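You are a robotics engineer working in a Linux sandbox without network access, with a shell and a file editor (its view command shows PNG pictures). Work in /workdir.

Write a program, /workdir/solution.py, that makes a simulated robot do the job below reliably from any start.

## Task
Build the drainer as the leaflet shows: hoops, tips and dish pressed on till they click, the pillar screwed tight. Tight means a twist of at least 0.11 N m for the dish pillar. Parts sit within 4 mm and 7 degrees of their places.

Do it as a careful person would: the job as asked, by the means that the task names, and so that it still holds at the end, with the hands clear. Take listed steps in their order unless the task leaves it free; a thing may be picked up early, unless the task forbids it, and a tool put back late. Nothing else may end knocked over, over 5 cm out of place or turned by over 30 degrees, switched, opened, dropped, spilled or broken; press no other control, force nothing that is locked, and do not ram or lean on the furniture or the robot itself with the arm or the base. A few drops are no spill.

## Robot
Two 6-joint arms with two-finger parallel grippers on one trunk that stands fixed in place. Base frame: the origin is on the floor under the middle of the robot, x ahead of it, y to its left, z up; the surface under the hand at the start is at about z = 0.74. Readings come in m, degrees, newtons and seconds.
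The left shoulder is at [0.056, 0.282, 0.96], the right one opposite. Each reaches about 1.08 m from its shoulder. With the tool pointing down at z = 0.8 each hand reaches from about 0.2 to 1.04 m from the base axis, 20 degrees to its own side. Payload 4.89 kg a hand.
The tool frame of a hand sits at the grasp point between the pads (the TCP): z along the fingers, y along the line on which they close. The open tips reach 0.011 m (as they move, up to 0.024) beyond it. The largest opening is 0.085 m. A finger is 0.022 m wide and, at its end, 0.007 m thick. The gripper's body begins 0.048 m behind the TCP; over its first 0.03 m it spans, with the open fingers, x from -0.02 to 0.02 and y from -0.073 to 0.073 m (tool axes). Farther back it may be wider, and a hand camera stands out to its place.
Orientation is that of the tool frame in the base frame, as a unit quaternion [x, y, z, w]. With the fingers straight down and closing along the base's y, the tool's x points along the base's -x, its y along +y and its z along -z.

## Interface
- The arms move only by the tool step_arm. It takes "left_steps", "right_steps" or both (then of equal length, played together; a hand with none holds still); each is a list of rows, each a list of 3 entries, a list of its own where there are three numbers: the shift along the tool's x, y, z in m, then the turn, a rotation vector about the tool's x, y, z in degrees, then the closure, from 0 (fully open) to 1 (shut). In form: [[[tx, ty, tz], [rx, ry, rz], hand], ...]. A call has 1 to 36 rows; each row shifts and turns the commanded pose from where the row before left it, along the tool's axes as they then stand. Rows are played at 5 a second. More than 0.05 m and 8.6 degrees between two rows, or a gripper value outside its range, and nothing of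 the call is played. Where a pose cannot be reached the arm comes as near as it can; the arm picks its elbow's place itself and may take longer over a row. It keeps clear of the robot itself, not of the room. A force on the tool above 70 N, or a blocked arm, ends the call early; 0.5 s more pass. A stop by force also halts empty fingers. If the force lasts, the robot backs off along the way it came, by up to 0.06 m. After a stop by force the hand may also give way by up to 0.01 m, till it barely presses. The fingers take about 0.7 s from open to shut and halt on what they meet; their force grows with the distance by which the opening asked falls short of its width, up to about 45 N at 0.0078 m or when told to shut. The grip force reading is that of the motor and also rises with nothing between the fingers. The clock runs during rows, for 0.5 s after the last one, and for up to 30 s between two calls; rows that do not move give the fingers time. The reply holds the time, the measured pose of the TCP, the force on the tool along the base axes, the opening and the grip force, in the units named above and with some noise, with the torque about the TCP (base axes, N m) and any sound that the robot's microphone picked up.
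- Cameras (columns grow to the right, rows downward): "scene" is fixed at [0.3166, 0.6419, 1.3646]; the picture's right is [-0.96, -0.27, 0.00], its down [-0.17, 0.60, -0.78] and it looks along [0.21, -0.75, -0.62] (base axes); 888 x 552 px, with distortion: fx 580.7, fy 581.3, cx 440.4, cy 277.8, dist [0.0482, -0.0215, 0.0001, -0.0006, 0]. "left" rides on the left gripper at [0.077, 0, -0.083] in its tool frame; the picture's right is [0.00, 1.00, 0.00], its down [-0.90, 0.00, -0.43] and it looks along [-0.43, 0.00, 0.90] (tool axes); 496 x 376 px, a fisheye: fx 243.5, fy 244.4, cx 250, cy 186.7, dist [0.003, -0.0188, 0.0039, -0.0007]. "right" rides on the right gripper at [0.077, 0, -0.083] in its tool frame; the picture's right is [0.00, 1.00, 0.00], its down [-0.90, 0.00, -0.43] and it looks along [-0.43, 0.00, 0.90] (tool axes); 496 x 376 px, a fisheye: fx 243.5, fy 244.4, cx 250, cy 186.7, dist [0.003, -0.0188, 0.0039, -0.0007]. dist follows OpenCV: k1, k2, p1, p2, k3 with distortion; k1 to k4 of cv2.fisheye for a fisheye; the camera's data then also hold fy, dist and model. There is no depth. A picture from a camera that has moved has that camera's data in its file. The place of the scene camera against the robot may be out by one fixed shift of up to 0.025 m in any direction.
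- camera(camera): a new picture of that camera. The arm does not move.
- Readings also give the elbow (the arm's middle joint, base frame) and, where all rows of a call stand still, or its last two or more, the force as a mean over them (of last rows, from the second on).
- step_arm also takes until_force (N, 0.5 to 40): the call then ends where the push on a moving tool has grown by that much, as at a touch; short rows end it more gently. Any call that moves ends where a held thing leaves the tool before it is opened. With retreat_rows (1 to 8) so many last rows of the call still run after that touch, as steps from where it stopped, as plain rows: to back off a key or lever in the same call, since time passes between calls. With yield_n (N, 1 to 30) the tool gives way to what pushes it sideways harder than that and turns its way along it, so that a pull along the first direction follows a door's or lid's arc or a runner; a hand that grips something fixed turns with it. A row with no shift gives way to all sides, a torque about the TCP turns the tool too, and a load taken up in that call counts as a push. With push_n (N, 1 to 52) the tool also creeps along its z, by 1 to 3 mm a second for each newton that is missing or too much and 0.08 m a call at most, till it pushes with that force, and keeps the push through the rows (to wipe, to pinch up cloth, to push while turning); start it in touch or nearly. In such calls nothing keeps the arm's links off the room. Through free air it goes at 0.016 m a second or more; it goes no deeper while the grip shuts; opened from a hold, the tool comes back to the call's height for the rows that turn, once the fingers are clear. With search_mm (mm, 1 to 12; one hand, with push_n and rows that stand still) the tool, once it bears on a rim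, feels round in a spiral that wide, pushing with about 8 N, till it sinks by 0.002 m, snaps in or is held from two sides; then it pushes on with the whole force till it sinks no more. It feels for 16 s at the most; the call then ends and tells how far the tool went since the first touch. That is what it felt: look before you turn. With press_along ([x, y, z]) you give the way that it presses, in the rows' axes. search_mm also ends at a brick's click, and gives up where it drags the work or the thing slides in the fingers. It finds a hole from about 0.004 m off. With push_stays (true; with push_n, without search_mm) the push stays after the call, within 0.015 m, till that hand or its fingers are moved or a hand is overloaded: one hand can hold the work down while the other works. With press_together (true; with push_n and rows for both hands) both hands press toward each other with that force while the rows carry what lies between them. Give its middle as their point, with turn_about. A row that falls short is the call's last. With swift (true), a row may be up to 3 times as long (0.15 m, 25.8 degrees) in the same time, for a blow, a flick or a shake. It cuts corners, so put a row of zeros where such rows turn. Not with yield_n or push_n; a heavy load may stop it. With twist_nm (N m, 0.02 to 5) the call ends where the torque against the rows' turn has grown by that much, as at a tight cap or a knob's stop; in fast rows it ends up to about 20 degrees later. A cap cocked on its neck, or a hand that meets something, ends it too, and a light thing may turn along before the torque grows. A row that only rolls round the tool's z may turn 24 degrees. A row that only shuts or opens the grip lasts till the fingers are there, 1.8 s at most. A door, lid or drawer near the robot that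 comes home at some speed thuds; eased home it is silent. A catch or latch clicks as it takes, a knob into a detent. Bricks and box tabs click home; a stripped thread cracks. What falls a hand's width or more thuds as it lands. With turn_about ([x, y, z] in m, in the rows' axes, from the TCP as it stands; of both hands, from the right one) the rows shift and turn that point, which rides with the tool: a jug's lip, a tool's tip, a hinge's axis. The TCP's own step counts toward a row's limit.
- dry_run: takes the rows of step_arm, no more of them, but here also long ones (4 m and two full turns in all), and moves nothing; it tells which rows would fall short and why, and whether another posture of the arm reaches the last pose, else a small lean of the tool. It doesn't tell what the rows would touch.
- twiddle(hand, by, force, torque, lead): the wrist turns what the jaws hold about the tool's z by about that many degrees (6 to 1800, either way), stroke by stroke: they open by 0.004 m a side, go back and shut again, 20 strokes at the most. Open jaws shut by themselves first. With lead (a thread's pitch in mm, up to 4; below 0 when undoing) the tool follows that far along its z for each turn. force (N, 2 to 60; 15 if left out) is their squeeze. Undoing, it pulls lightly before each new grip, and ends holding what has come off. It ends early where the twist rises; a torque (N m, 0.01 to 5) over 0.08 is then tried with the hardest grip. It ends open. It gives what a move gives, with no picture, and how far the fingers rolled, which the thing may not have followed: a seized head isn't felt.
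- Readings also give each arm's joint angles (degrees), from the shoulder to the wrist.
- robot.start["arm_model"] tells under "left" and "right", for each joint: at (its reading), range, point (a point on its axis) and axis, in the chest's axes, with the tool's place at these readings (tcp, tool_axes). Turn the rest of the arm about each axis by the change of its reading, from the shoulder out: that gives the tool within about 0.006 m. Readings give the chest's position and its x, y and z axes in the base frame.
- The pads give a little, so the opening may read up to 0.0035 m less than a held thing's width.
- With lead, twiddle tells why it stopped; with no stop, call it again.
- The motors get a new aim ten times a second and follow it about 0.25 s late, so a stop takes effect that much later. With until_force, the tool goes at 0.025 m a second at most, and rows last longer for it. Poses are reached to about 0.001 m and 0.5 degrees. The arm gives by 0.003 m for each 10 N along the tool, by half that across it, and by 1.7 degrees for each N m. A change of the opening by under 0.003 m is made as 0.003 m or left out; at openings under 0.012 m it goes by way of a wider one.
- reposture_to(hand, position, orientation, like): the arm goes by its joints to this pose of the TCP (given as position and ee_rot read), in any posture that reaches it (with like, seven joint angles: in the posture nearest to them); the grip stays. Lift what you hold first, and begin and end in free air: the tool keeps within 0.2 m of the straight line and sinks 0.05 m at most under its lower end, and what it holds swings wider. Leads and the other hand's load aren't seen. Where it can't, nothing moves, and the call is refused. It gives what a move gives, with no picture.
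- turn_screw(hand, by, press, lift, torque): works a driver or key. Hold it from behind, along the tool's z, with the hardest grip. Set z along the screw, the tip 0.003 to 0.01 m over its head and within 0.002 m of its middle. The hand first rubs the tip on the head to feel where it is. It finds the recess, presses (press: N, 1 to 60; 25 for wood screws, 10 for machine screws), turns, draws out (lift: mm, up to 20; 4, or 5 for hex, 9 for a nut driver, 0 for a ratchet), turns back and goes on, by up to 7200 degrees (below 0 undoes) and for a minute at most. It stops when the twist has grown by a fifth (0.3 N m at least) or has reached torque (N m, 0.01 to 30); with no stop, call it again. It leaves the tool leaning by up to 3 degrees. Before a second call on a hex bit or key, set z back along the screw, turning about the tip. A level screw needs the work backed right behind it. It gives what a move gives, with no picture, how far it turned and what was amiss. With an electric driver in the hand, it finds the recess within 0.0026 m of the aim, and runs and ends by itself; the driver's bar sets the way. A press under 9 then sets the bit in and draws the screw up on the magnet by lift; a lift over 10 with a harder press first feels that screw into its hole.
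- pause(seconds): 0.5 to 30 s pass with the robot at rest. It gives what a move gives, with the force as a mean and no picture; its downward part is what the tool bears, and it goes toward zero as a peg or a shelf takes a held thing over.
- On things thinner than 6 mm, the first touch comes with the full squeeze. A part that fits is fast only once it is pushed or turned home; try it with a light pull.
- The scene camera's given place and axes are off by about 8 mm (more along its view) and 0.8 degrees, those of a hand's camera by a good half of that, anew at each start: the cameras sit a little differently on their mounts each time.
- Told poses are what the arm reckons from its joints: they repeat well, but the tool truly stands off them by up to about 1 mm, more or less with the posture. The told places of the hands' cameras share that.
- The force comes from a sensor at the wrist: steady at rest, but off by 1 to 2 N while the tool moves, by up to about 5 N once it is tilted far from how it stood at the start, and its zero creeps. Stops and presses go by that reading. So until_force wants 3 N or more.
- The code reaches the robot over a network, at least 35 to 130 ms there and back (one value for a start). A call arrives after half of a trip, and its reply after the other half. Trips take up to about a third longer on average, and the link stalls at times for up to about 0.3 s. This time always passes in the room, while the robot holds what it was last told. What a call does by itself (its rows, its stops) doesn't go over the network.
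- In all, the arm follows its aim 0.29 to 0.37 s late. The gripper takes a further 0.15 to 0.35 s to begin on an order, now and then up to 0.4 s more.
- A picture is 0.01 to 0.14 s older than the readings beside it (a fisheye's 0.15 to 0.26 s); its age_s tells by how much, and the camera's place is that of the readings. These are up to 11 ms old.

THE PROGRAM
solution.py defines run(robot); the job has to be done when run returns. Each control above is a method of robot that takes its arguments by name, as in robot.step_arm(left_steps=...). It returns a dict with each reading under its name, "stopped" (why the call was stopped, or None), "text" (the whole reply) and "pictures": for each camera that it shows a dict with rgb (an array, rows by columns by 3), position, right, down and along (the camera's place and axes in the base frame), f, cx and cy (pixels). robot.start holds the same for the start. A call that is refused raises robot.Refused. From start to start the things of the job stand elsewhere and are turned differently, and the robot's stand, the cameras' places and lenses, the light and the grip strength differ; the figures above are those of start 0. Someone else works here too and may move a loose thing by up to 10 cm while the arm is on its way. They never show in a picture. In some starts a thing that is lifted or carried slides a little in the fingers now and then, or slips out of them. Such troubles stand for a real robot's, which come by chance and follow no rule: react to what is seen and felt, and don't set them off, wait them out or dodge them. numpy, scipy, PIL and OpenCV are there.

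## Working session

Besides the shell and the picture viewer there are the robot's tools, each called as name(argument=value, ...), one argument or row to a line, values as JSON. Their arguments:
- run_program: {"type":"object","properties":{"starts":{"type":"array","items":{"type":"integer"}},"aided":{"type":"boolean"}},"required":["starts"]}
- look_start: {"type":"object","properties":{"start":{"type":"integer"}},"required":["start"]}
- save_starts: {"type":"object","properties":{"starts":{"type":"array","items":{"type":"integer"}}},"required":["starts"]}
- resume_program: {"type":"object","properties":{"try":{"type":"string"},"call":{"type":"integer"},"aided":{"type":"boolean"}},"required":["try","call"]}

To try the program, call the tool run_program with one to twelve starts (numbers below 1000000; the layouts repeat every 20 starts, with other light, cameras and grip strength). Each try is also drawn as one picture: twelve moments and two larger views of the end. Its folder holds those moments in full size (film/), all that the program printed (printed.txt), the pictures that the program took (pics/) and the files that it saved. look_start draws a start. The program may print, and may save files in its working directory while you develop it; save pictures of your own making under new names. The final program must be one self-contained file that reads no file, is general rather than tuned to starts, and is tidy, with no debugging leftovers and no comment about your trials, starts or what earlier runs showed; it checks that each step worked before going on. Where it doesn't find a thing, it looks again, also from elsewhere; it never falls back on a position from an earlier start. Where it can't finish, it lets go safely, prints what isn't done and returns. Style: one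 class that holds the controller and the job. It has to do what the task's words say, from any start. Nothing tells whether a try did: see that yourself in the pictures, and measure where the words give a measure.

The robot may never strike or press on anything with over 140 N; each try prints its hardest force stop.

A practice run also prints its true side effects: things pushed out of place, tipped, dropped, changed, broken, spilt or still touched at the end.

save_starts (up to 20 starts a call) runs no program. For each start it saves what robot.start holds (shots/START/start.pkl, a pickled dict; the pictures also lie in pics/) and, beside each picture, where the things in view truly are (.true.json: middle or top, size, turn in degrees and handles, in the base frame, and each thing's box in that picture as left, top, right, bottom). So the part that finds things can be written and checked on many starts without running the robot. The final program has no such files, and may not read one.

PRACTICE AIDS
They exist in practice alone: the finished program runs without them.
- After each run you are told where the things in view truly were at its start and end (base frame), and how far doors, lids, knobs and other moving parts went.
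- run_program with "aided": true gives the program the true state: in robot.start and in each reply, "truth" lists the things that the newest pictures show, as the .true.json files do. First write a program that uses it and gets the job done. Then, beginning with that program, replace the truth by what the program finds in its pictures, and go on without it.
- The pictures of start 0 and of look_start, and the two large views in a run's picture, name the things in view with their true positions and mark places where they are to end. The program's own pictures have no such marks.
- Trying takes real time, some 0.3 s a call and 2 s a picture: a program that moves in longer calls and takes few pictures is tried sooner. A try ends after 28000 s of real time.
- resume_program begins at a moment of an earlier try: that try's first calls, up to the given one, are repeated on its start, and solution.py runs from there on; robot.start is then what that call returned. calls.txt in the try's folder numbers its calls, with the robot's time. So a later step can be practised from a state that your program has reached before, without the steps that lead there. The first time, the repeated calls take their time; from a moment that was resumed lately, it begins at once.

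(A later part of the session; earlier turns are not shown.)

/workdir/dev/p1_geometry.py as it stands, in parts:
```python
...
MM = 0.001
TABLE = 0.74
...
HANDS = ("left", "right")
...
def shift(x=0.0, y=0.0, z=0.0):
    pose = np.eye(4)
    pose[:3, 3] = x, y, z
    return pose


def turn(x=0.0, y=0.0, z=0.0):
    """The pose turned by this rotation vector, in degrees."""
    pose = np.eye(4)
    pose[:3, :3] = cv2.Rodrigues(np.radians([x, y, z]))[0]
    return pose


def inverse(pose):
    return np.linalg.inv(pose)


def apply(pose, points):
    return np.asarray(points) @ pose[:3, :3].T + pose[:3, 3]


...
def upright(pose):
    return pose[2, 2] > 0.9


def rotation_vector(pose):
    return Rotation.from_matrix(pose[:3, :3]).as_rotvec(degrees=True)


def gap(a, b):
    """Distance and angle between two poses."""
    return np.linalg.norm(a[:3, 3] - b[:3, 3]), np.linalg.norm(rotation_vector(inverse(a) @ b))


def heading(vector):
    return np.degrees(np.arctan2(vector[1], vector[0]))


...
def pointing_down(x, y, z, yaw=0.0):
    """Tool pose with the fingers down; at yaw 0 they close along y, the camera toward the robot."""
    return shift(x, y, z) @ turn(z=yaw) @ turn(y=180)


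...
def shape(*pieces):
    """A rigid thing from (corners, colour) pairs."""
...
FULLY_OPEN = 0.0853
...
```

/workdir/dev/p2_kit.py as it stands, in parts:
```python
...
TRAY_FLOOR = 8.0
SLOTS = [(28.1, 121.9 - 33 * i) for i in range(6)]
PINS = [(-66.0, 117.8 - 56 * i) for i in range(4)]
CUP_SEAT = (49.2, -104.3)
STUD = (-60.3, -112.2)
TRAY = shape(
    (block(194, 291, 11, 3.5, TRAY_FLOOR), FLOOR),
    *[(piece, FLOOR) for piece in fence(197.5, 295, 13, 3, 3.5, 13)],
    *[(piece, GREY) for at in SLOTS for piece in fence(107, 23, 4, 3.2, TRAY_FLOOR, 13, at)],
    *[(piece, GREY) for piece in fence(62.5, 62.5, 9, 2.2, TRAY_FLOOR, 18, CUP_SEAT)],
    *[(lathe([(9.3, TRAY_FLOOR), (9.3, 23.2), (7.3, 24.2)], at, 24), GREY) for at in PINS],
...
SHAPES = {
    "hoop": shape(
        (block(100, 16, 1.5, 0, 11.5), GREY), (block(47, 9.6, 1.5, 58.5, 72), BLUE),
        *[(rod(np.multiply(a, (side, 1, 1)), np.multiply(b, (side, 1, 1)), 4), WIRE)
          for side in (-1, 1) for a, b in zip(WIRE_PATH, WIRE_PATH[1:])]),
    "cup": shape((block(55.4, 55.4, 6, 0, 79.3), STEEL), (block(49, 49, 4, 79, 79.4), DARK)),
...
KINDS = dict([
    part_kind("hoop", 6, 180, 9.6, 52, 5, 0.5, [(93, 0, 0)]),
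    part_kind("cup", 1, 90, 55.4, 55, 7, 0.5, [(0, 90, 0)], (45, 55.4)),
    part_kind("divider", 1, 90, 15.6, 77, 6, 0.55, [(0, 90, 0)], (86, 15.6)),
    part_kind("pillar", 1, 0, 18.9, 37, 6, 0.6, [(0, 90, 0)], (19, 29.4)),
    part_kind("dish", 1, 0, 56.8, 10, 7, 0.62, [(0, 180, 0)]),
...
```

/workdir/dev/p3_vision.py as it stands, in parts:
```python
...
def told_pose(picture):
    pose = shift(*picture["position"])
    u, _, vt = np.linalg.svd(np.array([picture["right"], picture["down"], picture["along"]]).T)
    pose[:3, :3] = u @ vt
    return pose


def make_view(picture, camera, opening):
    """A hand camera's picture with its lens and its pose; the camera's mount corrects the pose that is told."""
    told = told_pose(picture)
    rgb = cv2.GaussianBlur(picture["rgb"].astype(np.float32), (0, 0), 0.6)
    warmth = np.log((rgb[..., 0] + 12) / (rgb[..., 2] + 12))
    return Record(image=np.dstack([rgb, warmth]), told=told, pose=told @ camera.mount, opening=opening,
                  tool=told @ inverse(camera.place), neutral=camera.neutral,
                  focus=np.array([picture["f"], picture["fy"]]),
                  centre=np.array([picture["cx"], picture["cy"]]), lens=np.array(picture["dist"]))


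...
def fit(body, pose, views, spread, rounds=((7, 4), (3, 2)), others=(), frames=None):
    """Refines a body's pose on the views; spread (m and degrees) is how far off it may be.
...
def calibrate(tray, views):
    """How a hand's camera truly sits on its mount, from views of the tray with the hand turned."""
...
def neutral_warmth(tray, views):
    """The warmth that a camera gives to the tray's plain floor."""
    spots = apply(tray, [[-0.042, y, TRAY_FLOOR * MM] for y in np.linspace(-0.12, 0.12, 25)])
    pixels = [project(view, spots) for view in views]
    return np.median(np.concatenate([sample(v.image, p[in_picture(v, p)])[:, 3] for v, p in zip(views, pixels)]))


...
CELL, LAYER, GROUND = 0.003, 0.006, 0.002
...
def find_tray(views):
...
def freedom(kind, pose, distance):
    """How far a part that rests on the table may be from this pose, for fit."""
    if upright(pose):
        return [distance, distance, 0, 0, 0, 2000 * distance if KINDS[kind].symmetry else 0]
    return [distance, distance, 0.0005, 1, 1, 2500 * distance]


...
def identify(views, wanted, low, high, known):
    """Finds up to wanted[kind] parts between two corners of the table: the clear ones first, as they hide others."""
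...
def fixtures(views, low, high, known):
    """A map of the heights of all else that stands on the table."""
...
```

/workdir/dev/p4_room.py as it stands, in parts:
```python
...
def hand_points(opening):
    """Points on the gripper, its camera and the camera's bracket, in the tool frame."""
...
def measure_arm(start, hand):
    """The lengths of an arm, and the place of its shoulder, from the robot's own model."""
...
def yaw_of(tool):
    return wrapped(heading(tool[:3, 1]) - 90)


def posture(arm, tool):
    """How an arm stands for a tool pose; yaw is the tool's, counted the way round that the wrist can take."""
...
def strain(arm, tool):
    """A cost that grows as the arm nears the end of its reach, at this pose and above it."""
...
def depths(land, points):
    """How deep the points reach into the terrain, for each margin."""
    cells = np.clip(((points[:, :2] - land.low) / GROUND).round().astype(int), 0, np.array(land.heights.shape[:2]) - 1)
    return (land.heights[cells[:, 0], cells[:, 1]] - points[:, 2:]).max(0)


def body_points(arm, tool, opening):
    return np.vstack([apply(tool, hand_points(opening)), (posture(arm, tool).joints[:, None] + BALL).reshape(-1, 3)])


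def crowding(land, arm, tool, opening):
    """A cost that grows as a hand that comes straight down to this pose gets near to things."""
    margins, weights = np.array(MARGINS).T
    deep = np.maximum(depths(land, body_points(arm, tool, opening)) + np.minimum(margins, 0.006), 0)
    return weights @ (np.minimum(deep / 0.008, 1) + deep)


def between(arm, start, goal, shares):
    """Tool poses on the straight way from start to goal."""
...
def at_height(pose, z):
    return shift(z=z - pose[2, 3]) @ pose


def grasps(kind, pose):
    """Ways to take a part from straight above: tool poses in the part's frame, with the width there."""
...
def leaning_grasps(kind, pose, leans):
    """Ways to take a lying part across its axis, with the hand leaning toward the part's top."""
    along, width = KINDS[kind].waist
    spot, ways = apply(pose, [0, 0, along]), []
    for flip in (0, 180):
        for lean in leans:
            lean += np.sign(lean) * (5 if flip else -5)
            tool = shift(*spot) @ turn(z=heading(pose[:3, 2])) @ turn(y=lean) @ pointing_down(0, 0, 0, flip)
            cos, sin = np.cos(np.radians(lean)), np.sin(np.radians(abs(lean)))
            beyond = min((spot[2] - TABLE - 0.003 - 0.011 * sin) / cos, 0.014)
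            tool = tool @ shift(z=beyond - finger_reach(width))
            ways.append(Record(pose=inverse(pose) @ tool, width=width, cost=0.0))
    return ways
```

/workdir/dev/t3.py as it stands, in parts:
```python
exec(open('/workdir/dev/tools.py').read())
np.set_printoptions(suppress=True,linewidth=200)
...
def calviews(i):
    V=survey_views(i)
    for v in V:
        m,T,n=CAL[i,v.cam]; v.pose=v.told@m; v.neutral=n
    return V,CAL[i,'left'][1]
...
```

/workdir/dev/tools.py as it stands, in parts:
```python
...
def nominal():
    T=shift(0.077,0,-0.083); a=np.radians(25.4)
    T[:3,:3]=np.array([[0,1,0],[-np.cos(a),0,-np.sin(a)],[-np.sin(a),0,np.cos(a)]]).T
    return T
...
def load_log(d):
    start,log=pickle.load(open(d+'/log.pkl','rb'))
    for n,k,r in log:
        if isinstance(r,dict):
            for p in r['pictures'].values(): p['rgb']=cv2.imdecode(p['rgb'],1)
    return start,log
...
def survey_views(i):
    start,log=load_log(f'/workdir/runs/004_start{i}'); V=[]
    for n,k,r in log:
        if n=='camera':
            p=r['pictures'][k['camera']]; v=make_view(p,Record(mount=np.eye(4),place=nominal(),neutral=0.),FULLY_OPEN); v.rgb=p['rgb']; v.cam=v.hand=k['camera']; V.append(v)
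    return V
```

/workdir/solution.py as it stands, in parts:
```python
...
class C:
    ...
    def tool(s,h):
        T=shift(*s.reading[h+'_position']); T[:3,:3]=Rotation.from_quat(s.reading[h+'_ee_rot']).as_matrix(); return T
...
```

```bash
cd /workdir && sed -i 's/lean += np.sign(lean) \* (5 if flip else -5)/lean += np.sign(lean) * (-5 if flip else 5)/' dev/p4_room.py && cat > dev/p5_robot.py <<'EOF'


# ---------------------------------------------------------------- the robot and its job

SIDE = {"left": 1, "right": -1}
SURVEY = [(-0.19, 0.40, 0), (0.02, 0.44, 0), (0.08, 0.30, -90), (0.08, 0.10, 90), (-0.19, 0.12, 0)]


class Builder:
    """Drives the two arms through the steps of the leaflet."""

    def __init__(self, robot):
        self.robot, self.pose, self.reading = robot, {}, None
        self.take_reading(robot.start)
        self.arms = {hand: measure_arm(robot.start, hand) for hand in HANDS}
        self.cameras = {hand: Record(place=inverse(self.pose[hand]) @ told_pose(robot.start["pictures"][hand]),
                                     mount=np.eye(4), neutral=0.0) for hand in HANDS}
        self.closure = dict.fromkeys(HANDS, 0.0)
        self.tray = Record(kind="tray", shape=TRAY, pose=None)
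        self.parts, self.ground, self.held = [], None, None
        self.sites = self.list_sites()

    def list_sites(self):
        """The places to fill, in the leaflet's order; entry is how far above its seat a part first meets its host."""
        tray = Record(part=self.tray)

        def site(kind, host, at, height, entry):
            return Record(kind=kind, host=host, pose=shift(*np.multiply([*at, height], MM)), entry=entry * MM, part=None)

        hoops = [site("hoop", tray, at, TRAY_FLOOR, 8) for at in SLOTS[::-1]]
        cup, pillar = site("cup", tray, CUP_SEAT, TRAY_FLOOR, 10), site("pillar", tray, STUD, TRAY_FLOOR, 12.4)
        pegs = [site("peg", tray, at, TRAY_FLOOR, 16.2) for at in PINS[::-1]]
        return [*hoops, cup, site("divider", cup, (0, 0), 2.5, 77), pillar, site("dish", pillar, (0, 0), 54.8, 9.7),
                *pegs, *[site("tip", peg, (0, 0), 84.5, 10) for peg in pegs]]

    # ------------------------------------------------------------ moving

    def take_reading(self, reply):
        self.reading = reply
        for hand in HANDS:
            self.pose[hand] = shift(*reply[hand + "_position"])
            self.pose[hand][:3, :3] = Rotation.from_quat(reply[hand + "_ee_rot"]).as_matrix()

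    def opening(self, hand):
        return self.reading[hand + "_gripper_width"]

    def still(self, hand, count):
        return [[[0, 0, 0], [0, 0, 0], self.closure[hand]]] * count

    def rows(self, hand, stops, stride=0.045):
        """Rows that lead through these poses, with a halt at each."""
        arm, pose, rows = self.arms[hand], self.pose[hand], []
        for stop in stops:
            angle = 8 * gap(pose, between(arm, pose, stop, [1 / 8])[0])[1]
            count = int(max(gap(pose, stop)[0] / stride, angle / 8)) + 1
            for following in between(arm, pose, stop, np.arange(1, count + 1) / count):
                step, pose = inverse(pose) @ following, following
                rows.append([step[:3, 3].tolist(), rotation_vector(step).tolist(), self.closure[hand]])
            rows += self.still(hand, 1)
        return rows

    def play(self, hand, rows, **options):
        """Plays the rows; returns why they were stopped, if they were."""
        for first in range(0, len(rows), 36):
            self.take_reading(self.robot.step_arm(**{hand + "_steps": rows[first:first + 36]}, **options))
            if self.reading["stopped"]:
                return self.reading["stopped"]
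        return None

    def move(self, hand, *stops, within=0.003):
        """Moves through free air, and makes sure that the hand is there."""
        for attempt in range(3):
            stopped = self.play(hand, self.rows(hand, stops[-1:] if attempt else stops) + self.still(hand, 1))
            if stopped:
                raise RuntimeError(f"the {hand} arm was stopped: {stopped}")
            distance, angle = gap(self.pose[hand], stops[-1])
            if distance < within and angle < 0.3 + 400 * within:
                return
            print("   move off", hand, round(distance / MM, 2), round(angle, 2))  #dev
        if distance > 0.004 or angle > 2:
            raise RuntimeError(f"the {hand} arm falls short of its aim")

    def travel(self, hand, goal, opening=None):
        """Goes up, across and down to a pose, high enough to clear everything with the hand and what it holds."""
        arm, start = self.arms[hand], self.pose[hand]
        widest = max(self.opening(hand), opening or 0)
        height = max(start[2, 3], goal[2, 3])
        if self.ground:
            land, load = self.terrain(self.held and self.held.part), np.zeros((0, 3))
            if self.held:
                load = apply(self.held.pose, self.held.part.shape.edges[:, :3])
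            for pose in between(arm, start, goal, np.linspace(0, 1, 40)):
                points = np.vstack([body_points(arm, pose, widest), apply(pose, load)])
                height = max(height, min(pose[2, 3] + depths(land, points)[-1] + 0.02, 1.05))
        stops = [at_height(pose, height) for pose in (start, goal) if height - pose[2, 3] > 0.002]
        if height - start[2, 3] > 0.002 and opening is not None:
            self.move(hand, stops.pop(0), within=0.01)
        if opening is not None:
            self.closure[hand] = 1 - min(opening, FULLY_OPEN) / FULLY_OPEN
        self.move(hand, *stops, goal)

    def feel(self, hand, goal, force):
        """Moves slowly toward a pose; tells whether the hand met something on the way."""
        return bool(self.play(hand, self.rows(hand, [goal], 0.005), until_force=force))

    def grip(self, hand, opening):
        self.closure[hand] = float(np.clip(1 - opening / FULLY_OPEN, 0, 1))
        return self.play(hand, self.still(hand, 1))

    def park(self, hand):
        goal = pointing_down(0.40, SIDE[hand] * 0.58, 1.05)
        if gap(self.pose[hand], goal)[0] > 0.01:
            self.travel(hand, goal, FULLY_OPEN)

    def use(self, hand):
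        self.park(HANDS[hand == "left"])

    # ------------------------------------------------------------ looking

    def look(self, hand):
        view = make_view(self.robot.camera(camera=hand)["pictures"][hand], self.cameras[hand], self.opening(hand))
        self.pose[hand] = view.tool
        return view

    def look_from(self, hand, poses):
        """Views from those of the poses that this hand reaches."""
        self.use(hand)
        views = []
        for pose in poses:
            if strain(self.arms[hand], shift(z=-0.1) @ pose) < np.inf:
                self.travel(hand, pose, FULLY_OPEN)
                views.append(self.look(hand))
        return views

    def things(self, *without):
        return [(thing.shape, thing.pose) for thing in [self.tray, *self.parts]
                if not any(thing is other for other in without)]

    def terrain(self, *without):
        return terrain(self.ground, self.things(*without))

    def set_up(self):
        """Finds the tray, calibrates the cameras on it, and looks over the table."""
        views = [make_view(self.robot.start["pictures"][hand], self.cameras[hand], FULLY_OPEN) for hand in HANDS]
        found = find_tray(views)
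        print("tray", found and (found.pose[:3, 3].round(3), round(found.quality, 2)))  #dev
        views = []
        for hand in HANDS[::-1]:
            if not found or found.quality < 0.3:
                found = find_tray(self.look_from(hand, [pointing_down(0.45, y, 1.05) for y in (-0.1, 0, 0.1)]))
            if not found or found.quality < 0.2:
                raise RuntimeError("the tray is not to be seen")
            x, y, side = *found.pose[:2, 3], SIDE[hand]
            wide = self.look_from(hand, [pointing_down(x + ahead, y + side * aside, 1.02, side * yaw)
                                         for ahead, aside, yaw in SURVEY])
            near = self.look_from(hand, [pointing_down(x - 0.03, y, 0.90, side * yaw) for yaw in (110, 55, 0, -55, -110)])
            self.move(hand, pointing_down(x - 0.09, y + side * 0.1, 1.05))
            result = calibrate(at_height(found.pose, TABLE), near + wide[-1:])
            print("calibrated", hand, (result.mount[:3, 3] / MM).round(1), result.tray[:3, 3].round(4), round(result.quality, 2))  #dev
            camera, self.tray.pose = self.cameras[hand], result.tray
            camera.mount, camera.neutral = result.mount, neutral_warmth(result.tray, near)
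            for view in wide + near:
                view.pose, view.neutral = view.told @ camera.mount, camera.neutral
            views += wide + near[2:3]
        x, y = self.tray.pose[:2, 3]
        for part in identify(views, {kind: spec.count for kind, spec in KINDS.items()},
                             (x - 0.31, y - 0.42), (x + 0.33, y + 0.52), self.things()):
            self.parts.append(Record(kind=part.kind, shape=KINDS[part.kind].shape, pose=part.pose, site=None))
            print("  part", part.kind, part.pose[:2, 3].round(3), round(part.quality, 2), upright(part.pose))  #dev
        low = np.array([x - 0.27, y - 0.55])
        self.ground = Record(low=low - CELL, heights=fixtures(views, low, (x + 0.42, y + 0.65), self.things()))
        places = np.array([part.pose[:2, 3] for part in self.parts])
        self.ground.used = places.min(0), places.max(0)

    def confirm(self, part, views, distance=0.004):
        """Refines where a part rests on the table; tells whether it is there."""
        found = fit(part.shape, part.pose, views, freedom(part.kind, part.pose, distance), others=self.things(part))
        print("   confirm", part.kind, round(found.quality, 2), round(found.seen), ((found.pose - part.pose)[:3, 3] / MM).round(1))  #dev
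        if found.quality > KINDS[part.kind].convincing:
            part.pose = found.pose
        return found.quality > KINDS[part.kind].convincing

    def track_tray(self, view, load=()):
        """Refines the tray's pose, and so that of the parts on it, as this view has it."""
        others = self.things(self.tray, self.held and self.held.part) + list(load)
        found = fit(TRAY, self.tray.pose, [view], [0.003, 0.003, 0.001, 0.15, 0.15, 1], others=others)
        print("   tray", round(found.quality, 2), round(found.seen), (found.step * ([1000] * 3 + [1] * 3)).round(2))  #dev
        change = found.pose @ inverse(self.tray.pose)
        for thing in [self.tray] + [part for part in self.parts if part.site]:
            thing.pose = change @ thing.pose

    def track_held(self, view, spread):
        """Refines how the part sits in the fingers."""
        held = self.held
        found = fit(held.part.shape, held.pose, [view], spread, others=self.things(held.part), frames=[view.tool])
        print("   held", round(found.quality, 2), round(found.seen), (found.step * ([1000] * 3 + [1] * 3)).round(2), (found.doubt * ([1000] * 3 + [1] * 3)).round(2))  #dev
        return found

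    # ------------------------------------------------------------ planning

    def plan(self, part, ways, goals):
        """The hand, the grasp and the goal that leave the most room, or None if no hand reaches."""
        land, best, costs = self.terrain(part), None, {}

        def cost(hand, tool, opening):
            key = hand, tool.round(4).tobytes()
            if key not in costs:
                costs[key] = strain(self.arms[hand], tool)
                if costs[key] < np.inf:
                    costs[key] += crowding(land, self.arms[hand], tool, opening)
            return costs[key]

        for hand in HANDS:
            arm = self.arms[hand]
            change = 0.3 * (self.pose[hand][0, 3] < 0.41 and abs(self.pose[hand][1, 3]) > 0.57)
            for way in ways:
                opening, start = way.width + 2 * KINDS[part.kind].play, part.pose @ way.pose
                first = change + way.cost + cost(hand, start, opening) + abs(posture(arm, start).yaw) / 500
                for goal in goals if first < (best.cost if best else np.inf) else ():
                    end = goal @ way.pose
                    total = first + cost(hand, end, opening) + abs(posture(arm, end).yaw - posture(arm, start).yaw) / 400
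                    if total < (best.cost if best else np.inf):
                        best = Record(part=part, hand=hand, grasp=way.pose, width=way.width, opening=opening,
                                      goal=goal, cost=total)
        return best

    def free_spots(self, part, count=10):
        """Places on the table with room all round, the nearer ones first."""
        land = self.terrain(part)
        room = ndimage.distance_transform_edt(land.heights[..., 0] <= TABLE)[::10, ::10] * GROUND
        places = land.low + np.moveaxis(np.indices(room.shape), 0, -1) * 10 * GROUND
        low, high = self.ground.used
        room *= ((places > low + 0.02) & (places < high - 0.02)).all(-1)
        merit = np.minimum(room, 0.09) - 0.05 * np.linalg.norm(places - part.pose[:2, 3], axis=-1)
        spots = []
        for place in places.reshape(-1, 2)[np.argsort(-merit, axis=None)[:np.count_nonzero(room > 0.035)]]:
            if len(spots) < count and all(np.linalg.norm(place - spot) > 0.045 for spot in spots):
                spots.append(place)
        return spots

    # ------------------------------------------------------------ handling

    def pick(self, plan):
        hand, part = plan.hand, plan.part
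        print("pick", part.kind, hand, part.pose[:2, 3].round(3), "yaw", round(yaw_of(part.pose @ plan.grasp)), "to", round(yaw_of(plan.goal @ plan.grasp)), "cost", round(plan.cost, 1), "t", self.reading["time_s"])  #dev
        self.use(hand)
        grasp = part.pose @ plan.grasp
        above = apply(part.pose, part.shape.corners)[:, 2].max() + 0.012 - apply(grasp, hand_points(plan.opening))[:, 2].min()
        self.travel(hand, shift(z=above) @ grasp, plan.opening)
        if not self.confirm(part, [self.look(hand)]):
            raise RuntimeError(f"the {part.kind} is not where it was")
        grasp = part.pose @ plan.grasp
        if gap(self.pose[hand], shift(z=above) @ grasp)[0] > 0.0015:
            self.move(hand, shift(z=above) @ grasp)
        if self.feel(hand, grasp, 6):
            raise RuntimeError(f"the fingers met something beside the {part.kind}")
        self.grip(hand, plan.width - 0.009)
        print("   width", self.opening(hand), self.reading[hand + "_grip_force"], self.reading[hand + "_force"])  #dev
        if not -0.005 < self.opening(hand) - plan.width < 0.003:
            raise RuntimeError(f"the fingers missed the {part.kind}")
        view = self.look(hand)
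        self.held = Record(part=part, hand=hand, pose=inverse(view.tool) @ part.pose, opening=plan.opening)
        self.held.pose = self.track_held(view, [0.0015, 0.001, 0.0005, 0.3, 0.3, 1.0]).pose

    def carry(self, goal):
        """Takes the held part to a pose, and looks how it sits in the fingers there."""
        hand = self.held.hand
        self.travel(hand, goal @ inverse(self.held.pose))
        view = self.look(hand)
        self.held.pose = self.track_held(view, [0.0007, 0.0003, 0.0007, 0.3, 1.0, 0.3]).pose
        return view

    def let_go(self):
        held, hand = self.held, self.held.hand
        held.part.pose = self.pose[hand] @ held.pose
        self.grip(hand, held.opening)
        self.held = None
        top = apply(held.part.pose, held.part.shape.corners)[:, 2].max()
        above = top + 0.012 - apply(self.pose[hand], hand_points(held.opening))[:, 2].min()
        self.move(hand, shift(z=above) @ self.pose[hand])

    def set_down(self, goal):
        part, hand = self.held.part, self.held.hand
        self.carry(shift(z=0.012) @ goal)
        self.feel(hand, shift(z=-0.003) @ goal @ inverse(self.held.pose), 3)
        self.let_go()
        part.pose = shift(*(part.pose - goal)[:2, 3]) @ goal
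        if not self.confirm(part, [self.look(hand)]):
            raise RuntimeError(f"the {part.kind} did not stay where it was put")

    def stand_up(self, part):
        """Turns a lying part upright, first moving it into the open if the leaning hand has no room."""
        spots = [shift(*spot, TABLE) for spot in self.free_spots(part)]
        plan = self.plan(part, leaning_grasps(part.kind, part.pose, [45]),
                         [spot @ turn(z=yaw) for spot in spots for yaw in range(0, 360, 30)])
        if not plan or plan.cost > 4:
            print("lean cost", plan and plan.cost)  #dev
            lying = shift(*-apply(part.pose, part.shape.middle)[:2], -TABLE) @ part.pose
            goals, land = [spot @ turn(z=yaw) @ lying for spot in spots for yaw in range(0, 360, 30)], self.terrain(part)
            leaning = leaning_grasps(part.kind, part.pose, [45])

            def ease(goal):
                return min(strain(arm, goal @ way.pose) + crowding(land, arm, goal @ way.pose, way.width + 0.012)
                           for arm in self.arms.values() for way in leaning)

            plan = self.plan(part, grasps(part.kind, part.pose), sorted(goals, key=ease)[:8])
        self.pick(plan)
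        self.set_down(plan.goal)

    def insert(self, site, plan):
        part, hand, host = plan.part, plan.hand, site.host.part
        twist = inverse(host.pose @ site.pose) @ plan.goal
        view = self.carry(shift(z=site.entry + 0.012) @ plan.goal)
        load = [(part.shape, view.tool @ self.held.pose)]
        self.track_tray(view, load)
        if host is not self.tray:
            found = fit(host.shape, host.pose, [view], [0.0007, 0.0007, 0.0005, 0.3, 0.3, 1.0 * (host.kind == "cup")],
                        ((4, 2.5), (2, 2)), self.things(host, part) + load)
            print("   host", round(found.quality, 2), round(found.seen), (found.step * ([1000] * 3 + [1] * 3)).round(2))  #dev
            host.pose = found.pose
        seat = host.pose @ site.pose @ twist @ inverse(self.held.pose)
        self.move(hand, shift(z=site.entry + 0.004) @ seat, within=0.0004)

        def state(word):  #dev
            print("   " + word, ((self.pose[hand] - seat)[:3, 3] / MM).round(1), self.reading[hand + "_force"], "click" in self.reading["text"])  #dev

        self.feel(hand, shift(z=-0.003) @ seat, 5)
        state("felt")  #dev
        if (self.pose[hand] - seat)[2, 3] > site.entry - 0.002:
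            self.play(hand, self.still(hand, 5), push_n=10, search_mm=3)
            state("searched")  #dev
        if site.kind in ("hoop", "dish", "tip"):
            for force in (15, 30, 48):
                self.play(hand, self.still(hand, 8), push_n=force)
                state("pressed")  #dev
                if "click" in self.reading["text"]:
                    break
        elif site.kind == "pillar":
            for _ in range(4):
                self.take_reading(self.robot.twiddle(hand=hand, by=1080, force=25, torque=0.16, lead=1.5))
                state("twiddled")  #dev
                if "twist" in self.reading["text"]:
                    break
        self.let_go()
        part.site, site.part = site, part
        view = self.look(hand)
        self.track_tray(view)
        seat = host.pose @ site.pose @ twist
        found = fit(part.shape, seat, [view], [0.0005, 0.0005, 0.003, 0.5, 0.5, 0.5], others=self.things(part))
        print("   seated", round(found.quality, 2), round(found.seen), (found.step * ([1000] * 3 + [1] * 3)).round(2))  #dev
        part.pose = seat

    def fill(self, site):
        loose = [part for part in self.parts if part.kind == site.kind and not part.site]
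        standing = [part for part in loose if upright(part.pose)]
        if not standing:
            return self.stand_up(loose[0])
        seat = site.host.part.pose @ site.pose
        goals = [seat @ turn(z=yaw) for yaw in range(0, 360, KINDS[site.kind].symmetry or 15)]
        plans = [self.plan(part, grasps(part.kind, part.pose), goals) for part in standing]
        plan = min(filter(None, plans), key=lambda plan: plan.cost)
        self.pick(plan)
        self.insert(site, plan)

    def build(self):
        if not self.ground:
            self.set_up()
        for site in self.sites:
            while not site.part:
                self.checkpoint()  #dev
                self.fill(site)
        for hand in HANDS:
            self.park(hand)


def run(robot):
    Builder(robot).build()
EOF
cat > dev/rec.py <<'EOF'


import pickle as _pickle, time as _time, builtins as _b, traceback as _tb, os as _os, glob as _glob
np.set_printoptions(suppress=True, linewidth=200)
class _Rec:
    def __init__(s, r):
        s.r = r; s.start = r.start; s.Refused = r.Refused; s.n = 0; s.f = open('log.pkl', 'wb')
        _pickle.dump(r.start, s.f)
    def __getattr__(s, name):
        def f(**kw):
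            try:
                out = getattr(s.r, name)(**kw)
            except s.r.Refused as e:
                _b.print('      REFUSED', name, e); raise
            s.n += 1
            keep = {k: v for k, v in out.items() if k != 'pictures'}
            keep['pictures'] = {c: {k: (v if k != 'rgb' else cv2.imencode('.png', v)[1]) for k, v in p.items()} for c, p in out.get('pictures', {}).items()}
            _pickle.dump((name, kw, keep), s.f); s.f.flush()
            ex = [l for l in out['text'].split('\n') if not l.startswith(('left_', 'right_', 'left joints', 'right joints', 'chest', 'time_s', 'taken'))]
            if ex or name == 'twiddle':
                _b.print('      #%d' % s.n, name, {k: v for k, v in kw.items() if 'steps' not in k}, out.get('time_s'), ex)
            return out
        return f
class _P(_pickle.Pickler):
    def persistent_id(s, o):
        if o is TRAY: return 'tray'
        if isinstance(o, Record) and hasattr(o, 'solids'): return [k for k in SHAPES if SHAPES[k] is o][0]
class _U(_pickle.Unpickler):
    def persistent_load(s, k): return TRAY if k == 'tray' else SHAPES[k]
def _checkpoint(self):
    n = self.robot.n
    with open('state_%d.pkl' % n, 'wb') as f: _P(f).dump({k: v for k, v in self.__dict__.items() if k != 'robot'})
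    _b.print('== checkpoint', n)
Builder.checkpoint = _checkpoint
def run(robot):
    r = _Rec(robot); t = _time.time(); c = _time.process_time()
    try:
        if robot.start['time_s'] > 0:
            b = Builder.__new__(Builder)
            for path in open('/workdir/dev/resume.txt').read().split():
                d = _U(open(path, 'rb')).load()
                if abs(d['reading']['time_s'] - robot.start['time_s']) < 3 and np.allclose(d['reading']['left_position'] + d['reading']['right_position'], robot.start['left_position'] + robot.start['right_position'], atol=0.004):
                    b.__dict__.update(d); r.n = int(path.split('_')[-1][:-4]); _b.print('resumed', path); break
            b.robot = r; b.take_reading(robot.start)
            if '_patch' in globals(): _patch(b)
        else:
            b = Builder(r)
        b.build()
    except Exception:
        _b.print(_tb.format_exc()[-900:])
    _b.print('real %.0f s, cpu %.0f s, calls %d' % (_time.time() - t, _time.process_time() - c, r.n))
    _b.print('\n' * 3)
EOF
cat > dev/mk.sh <<'EOF'
#!/bin/bash
# mk.sh dev|final [extra files]
cd /workdir/dev
if [ "$1" = final ]; then cat p1_geometry.py p2_kit.py p3_vision.py p4_room.py p5_robot.py | grep -v '#dev$' > ../solution.py
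else shift; cat p1_geometry.py p2_kit.py p3_vision.py p4_room.py p5_robot.py rec.py "$@" > ../solution.py; fi
python -m py_compile ../solution.py && wc -l ../solution.py
EOF
chmod +x dev/mk.sh; dev/mk.sh dev
python - <<'EOF'
s=open('/workdir/dev/tools.py').read()
s=s.replace('''    start,log=pickle.load(open(d+'/log.pkl','rb'))
''','''    f=open(d+'/log.pkl','rb'); start=pickle.load(f); log=[]
    if isinstance(start,tuple): start,log=start
    else:
        try:
            while True: log.append(pickle.load(f))
        except EOFError: pass
''')
open('/workdir/dev/tools.py','w').write(s)
EOF
cat > dev/t7.py <<'EOF'
__name__='x'
exec(open('/workdir/dev/t3.py').read())
for i in range(20):
    st=pickle.load(open(f'/workdir/shots/{i}/start.pkl','rb'))
    b=Builder(Record(start=st))
    f=find_tray([make_view(st['pictures'][h],b.cameras[h],FULLY_OPEN) for h in HANDS])
    print(i,f.pose[:3,3].round(3),heading(f.pose[:3,0]).round(1),round(f.quality,2),b.cameras['left'].place[:3,3].round(4),[(k,np.round(v,3)) for k,v in vars(b.arms['right']).items()] if i<3 else b.arms['right'].base.round(3))
EOF
python dev/t7.py
```

```text
1200 ../solution.py
0 [ 0.583 -0.026  0.738] 0.1 0.91 [ 0.0764 -0.0007 -0.0832] [('base', array([ 0.06, -0.42,  0.96])), ('offset', np.float64(-0.134)), ('link', np.float64(0.1)), ('wrist', np.float64(0.242)), ('span', np.float64(0.817))]
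1 [0.639 0.029 0.738] 0.3 0.8 [ 0.0772  0.0003 -0.0832] [('base', array([ 0.06, -0.42,  0.96])), ('offset', np.float64(-0.134)), ('link', np.float64(0.1)), ('wrist', np.float64(0.242)), ('span', np.float64(0.817))]
2 [0.644 0.031 0.741] -0.2 0.56 [ 0.0774  0.0004 -0.0833] [('base', array([ 0.06, -0.42,  0.96])), ('offset', np.float64(-0.134)), ('link', np.float64(0.1)), ('wrist', np.float64(0.242)), ('span', np.float64(0.817))]
3 [0.632 0.032 0.739] -0.2 0.92 [ 0.0771 -0.0002 -0.0832] [ 0.06 -0.42  0.96]
4 [ 0.639 -0.068  0.743] -0.1 0.68 [ 0.0762 -0.0004 -0.0833] [ 0.06 -0.42  0.96]
5 [ 0.587 -0.018  0.745] 0.1 0.87 [ 0.0771 -0.0005 -0.0833] [ 0.06 -0.42  0.96]
6 [ 0.642 -0.075  0.741] 0.0 0.89 [ 0.0757 -0.0003 -0.0821] [ 0.06 -0.42  0.96]
7 [ 0.587 -0.114  0.736] -0.0 0.69 [ 0.0765  0.0005 -0.0832] [ 0.06 -0.42  0.96]
8 [0.588 0.026 0.743] -0.2 0.65 [ 0.0763  0.     -0.0832] [ 0.06 -0.42  0.96]
9 [ 0.587 -0.024  0.738] -0.0 0.91 [ 0.0773 -0.0007 -0.083 ] [ 0.06 -0.42  0.96]
10 [ 0.693 -0.014  0.73 ] -0.2 0.52 [ 0.0764 -0.0005 -0.0833] [ 0.06 -0.42  0.96]
11 [ 0.735 -0.024  0.748] 0.2 0.38 [ 0.0765 -0.0004 -0.0832] [ 0.06 -0.42  0.96]
12 [0.586 0.079 0.744] -0.2 0.95 [ 0.0767  0.0003 -0.083 ] [ 0.06 -0.42  0.96]
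13 [0.592 0.078 0.739] -0.3 0.86 [ 0.0773  0.0003 -0.0828] [ 0.06 -0.42  0.96]
14 [ 0.689 -0.024  0.742] 0.1 0.85 [ 0.0773  0.0006 -0.0832] [ 0.06 -0.42  0.96]
15 [ 0.685 -0.117  0.737] 0.4 0.82 [ 0.0773  0.0003 -0.0826] [ 0.06 -0.42  0.96]
16 [ 0.635 -0.017  0.742] 0.6 0.88 [ 0.0774 -0.0007 -0.0833] [ 0.06 -0.42  0.96]
17 [ 0.64  -0.122  0.744] -0.2 0.81 [ 0.0764 -0.0003 -0.0831] [ 0.06 -0.42  0.96]
18 [0.613 0.018 0.75 ] -179.8 0.21 [ 0.076   0.0005 -0.0818] [ 0.06 -0.42  0.96]
19 [0.64  0.028 0.741] 0.3 0.84 [ 0.0774  0.0002 -0.0833] [ 0.06 -0.42  0.96]
```

```bash
cd /workdir && python - <<'EOF'
s=open('dev/p3_vision.py').read()
s=s.replace('''def make_view(picture, camera, opening):
    """A hand camera's picture with its lens and its pose; the camera's mount corrects the pose that is told."""
    told = told_pose(picture)
''','''def make_view(picture, camera, tool, opening):
    """A hand camera's picture with its lens and its pose; the camera's mount corrects the pose that is told."""
    tool = tool.copy()
    tool[:3, :3] = told_pose(picture)[:3, :3] @ camera.place[:3, :3].T
    told = tool @ camera.place
''')
s=s.replace('''opening=opening,
                  tool=told @ inverse(camera.place), neutral=camera.neutral,
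                  focus=''','''tool=tool, opening=opening,
                  neutral=camera.neutral, focus=''')
open('dev/p3_vision.py','w').write(s)
s=open('dev/tools.py').read()
s=s.replace("neutral=0.),FULLY_OPEN);","neutral=0.),told_pose(p)@inverse(nominal()),FULLY_OPEN);")
open('dev/tools.py','w').write(s)
s=open('dev/p5_robot.py').read()
s=s.replace('''        view = make_view(self.robot.camera(camera=hand)["pictures"][hand], self.cameras[hand], self.opening(hand))
        self.pose[hand] = view.tool
''','''        view = self.view_of(hand, self.robot.camera(camera=hand))
        self.pose[hand] = view.tool
''')
s=s.replace('''    def look(self, hand):
''','''    def view_of(self, hand, reply):
        return make_view(reply["pictures"][hand], self.cameras[hand], self.pose[hand], self.opening(hand))

    def look(self, hand):
''')
s=s.replace('''        views = [make_view(self.robot.start["pictures"][hand], self.cameras[hand], FULLY_OPEN) for hand in HANDS]
        found = find_tray(views)
''','''        found = find_tray([self.view_of(hand, self.robot.start) for hand in HANDS])
''')
s=s.replace("found.quality < 0.3:","found.quality < 0.45:")
open('dev/p5_robot.py','w').write(s)
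EOF
dev/mk.sh dev; python - <<'EOF'
import pickle
for i in range(20):
    st=pickle.load(open(f'/workdir/shots/{i}/start.pkl','rb')); print(i,st['left_position'],st['right_position'],end=' | ' if i%2==0 else '\n')
EOF
cat > dev/t8.py <<'EOF'
# offline dry test of the planner on surveyed layouts
__name__='x'
exec(open('/workdir/dev/t3.py').read())
P=pickle.load(open('/workdir/dev/parts4.pkl','rb'))
for i in map(int,sys.argv[1:]):
    st=pickle.load(open(f'/workdir/shots/{i}/start.pkl','rb')); b=Builder(Record(start=st))
    V,T=calviews(i); S=[V[k] for k in (0,1,2,3,4,7,10,11,12,13,14,17)]; b.tray.pose=T; x,y=T[:2,3]
    b.parts=[Record(kind=p.kind,shape=SHAPES[p.kind],pose=p.pose,site=None) for p in P[i]]
    low=np.array([x-.27,y-.55]); b.ground=Record(low=low-CELL,heights=fixtures(S,low,(x+.42,y+.65),b.things()))
    pl=np.array([p.pose[:2,3] for p in b.parts]); b.ground.used=pl.min(0),pl.max(0)
    out=[]; t=time.time()
    def pick(plan): b.cur=plan; out.append('%s:%s%d>%d(%.1f)'%(plan.part.kind,plan.hand[0],yaw_of(plan.part.pose@plan.grasp),yaw_of(plan.goal@plan.grasp),plan.cost))
    def set_down(g): b.cur.part.pose=g; out.append(str(g[:2,3].round(2))+'U'*int(upright(g)))
    def insert(site,plan): plan.part.pose=plan.goal; plan.part.site=site; site.part=plan.part
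    b.pick,b.set_down,b.insert=pick,set_down,insert; b.checkpoint=lambda:0; b.park=lambda h:0
    b.build(); print(i,round(time.time()-t,1),' '.join(out))
EOF
python dev/t8.py 1 3 4 7 8 10 13 18
```

```text
1203 ../solution.py
0 [0.6504, 0.2677, 1.0827] [0.646, -0.3107, 0.9943] | 1 [0.6096, 0.3147, 1.0073] [0.5231, -0.2013, 1.0112]
2 [0.5923, 0.2126, 0.9964] [0.5522, -0.2717, 1.0445] | 3 [0.6961, 0.3318, 0.9771] [0.533, -0.1734, 1.0581]
4 [0.5395, 0.151, 0.9844] [0.5361, -0.3428, 0.9992] | 5 [0.5994, 0.2759, 1.0328] [0.5644, -0.2221, 1.0456]
6 [0.6756, 0.2649, 1.052] [0.6785, -0.4027, 0.9805] | 7 [0.5547, 0.0808, 1.0712] [0.5095, -0.3489, 1.0802]
8 [0.5447, 0.1335, 1.0417] [0.5161, -0.2178, 1.0112] | 9 [0.6784, 0.2694, 1.0344] [0.6161, -0.2153, 1.0505]
10 [0.6032, 0.2527, 1.0244] [0.6605, -0.3354, 0.9806] | 11 [0.6071, 0.1914, 1.0757] [0.5856, -0.253, 1.0194]
12 [0.6189, 0.4637, 0.9871] [0.6136, -0.1012, 1.0652] | 13 [0.6611, 0.4017, 1.0053] [0.5574, -0.0585, 1.0331]
14 [0.6355, 0.2314, 1.0108] [0.5721, -0.3183, 1.042] | 15 [0.5525, 0.0941, 1.0219] [0.6149, -0.4628, 1.0706]
16 [0.6237, 0.1703, 1.061] [0.6749, -0.2802, 0.985] | 17 [0.5585, 0.0427, 1.0766] [0.5033, -0.4982, 1.0359]
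18 [0.5334, 0.2835, 1.0596] [0.6717, -0.2481, 0.9765] | 19 [0.6416, 0.1853, 1.0446] [0.6713, -0.3252, 1.0324]
1 3.8 hoop:l64>0(0.3) hoop:l-67>0(5.0) hoop:l-81>0(5.1) hoop:l-81>0(5.5) hoop:l80>0(6.7) hoop:l89>0(5.1) cup:r-57>-90(0.2) divider:r-2>0(10.2) pillar:r84>89(0.2) [ 0.57 -0.28]U pillar:r0>0(0.0) dish:r0>0(0.0) peg:r90>89(0.2) peg:r59>59(0.1) peg:l59>59(0.1) peg:r59>59(0.4) tip:l0>0(1.6) tip:l0>0(1.6) tip:l-30>-30(2.1) tip:l105>104(2.3)
3 3.5 hoop:l-75>0(0.3) hoop:l-79>0(5.0) hoop:l-88>0(5.1) hoop:l-86>0(5.6) hoop:l85>0(6.7) hoop:l-84>0(5.1) cup:r-53>-89(0.2) divider:r2>30(10.2) pillar:l-3>0(0.0) [0.51 0.26]U pillar:l0>0(0.0) dish:r0>0(0.0) peg:l-75>-74(0.2) peg:r45>45(0.1) peg:r-45>-44(0.1) peg:r-45>-44(0.2) tip:l0>0(1.6) tip:l0>0(1.6) tip:l-30>-29(1.7) tip:r45>45(1.7)
lean cost 23.513984530002876
4 4.0 hoop:l113>0(0.7) hoop:l-80>0(5.4) hoop:l-81>0(5.5) hoop:l-88>0(5.1) hoop:l-85>0(5.5) hoop:l91>0(5.1) cup:r-56>-89(0.2) divider:r4>30(10.3) pillar:r85>115(18.3) [0.48 0.11] pillar:r-64>-60(0.1) [0.47 0.14]U pillar:r0>0(0.0) dish:l0>0(0.0) peg:r-75>-74(0.2) peg:r-45>-44(0.1) peg:r-45>-44(0.1) peg:r-45>-44(0.1) tip:l0>0(1.6) tip:l0>0(1.6) tip:r0>0(1.7) tip:l90>90(2.2)
7 3.1 hoop:r85>0(0.4) hoop:l-83>0(6.5) hoop:l89>0(5.1) hoop:l87>0(6.7) hoop:l90>0(5.1) hoop:r87>0(7.6) cup:r28>89(0.7) divider:r0>44(10.3) pillar:l-119>-119(0.4) [ 0.4  -0.05]U pillar:r0>0(0.0) dish:l-30>-30(0.2) peg:r90>89(0.2) peg:r59>59(0.1) peg:l59>59(0.1) peg:r59>59(0.1) tip:r0>0(1.6) tip:r0>0(1.8) tip:r0>0(2.0) tip:l-30>-30(2.1)
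lean cost 4.982652983962295
8 4.1 hoop:l67>0(0.3) hoop:l77>0(5.0) hoop:l82>0(5.1) hoop:l83>0(5.1) hoop:l89>0(5.1) hoop:l91>0(5.1) cup:r49>89(0.2) divider:l6>29(10.2) pillar:r-84>-24(0.7) [0.49 0.24] pillar:r-24>-59(0.1) [0.48 0.32]U pillar:l0>0(0.1) dish:l-30>-30(0.1) peg:r90>89(0.2) peg:l59>59(0.1) peg:r59>59(0.1) peg:r-59>-60(0.1) tip:r0>0(1.6) tip:l0>0(1.6) tip:r0>0(1.6) tip:r0>0(3.0)
lean cost 30.242050093089453
10 3.7 hoop:r60>0(0.3) hoop:l69>0(5.0) hoop:l87>0(5.1) hoop:l93>0(5.1) hoop:l78>0(5.0) hoop:l-88>0(5.1) cup:r16>90(0.2) divider:r1>45(10.3) pillar:r26>86(0.3) [0.58 0.2 ] pillar:l-93>-89(0.2) [0.62 0.29]U pillar:l0>0(0.0) dish:r15>15(0.0) peg:r-75>-74(0.2) peg:r-45>-44(0.1) peg:r-45>-44(0.1) peg:l45>45(0.8) tip:l0>0(1.6) tip:l0>0(1.6) tip:l15>15(2.1) tip:l-15>-14(2.1)
lean cost 4.072348383012782
13 4.0 hoop:l56>0(0.3) hoop:l86>0(5.1) hoop:l-85>0(5.1) hoop:l80>0(5.5) hoop:l89>0(5.1) hoop:l80>0(5.7) cup:l-86>-89(0.2) divider:l-1>0(10.2) pillar:l13>13(0.0) [0.59 0.32] pillar:l13>0(0.1) [0.66 0.33]U pillar:l0>0(0.0) dish:r-30>-29(0.1) peg:l90>90(0.2) peg:l-59>-59(0.1) peg:r-59>-59(0.1) peg:r59>60(0.1) tip:r0>0(1.6) tip:l0>0(1.6) tip:r0>0(1.6) tip:l59>60(3.1)
lean cost 34.613983162036284
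18 4.0 hoop:l70>0(0.3) hoop:l-71>0(5.0) hoop:r-76>0(5.1) hoop:l88>0(5.1) hoop:l83>0(6.7) hoop:l86>0(5.1) cup:r-44>-89(0.2) divider:r-5>-14(10.2) pillar:r8>8(30.0) [ 0.46 -0.27] pillar:r8>0(0.0) [0.6  0.28]U pillar:l0>0(0.0) dish:l0>0(0.0) peg:r-75>-74(0.2) peg:r-45>-44(0.1) peg:l45>45(0.1) peg:r-45>-44(0.1) tip:l0>0(1.6) tip:r0>0(1.6) tip:l-15>-14(1.7) tip:l-15>-14(1.7)
```

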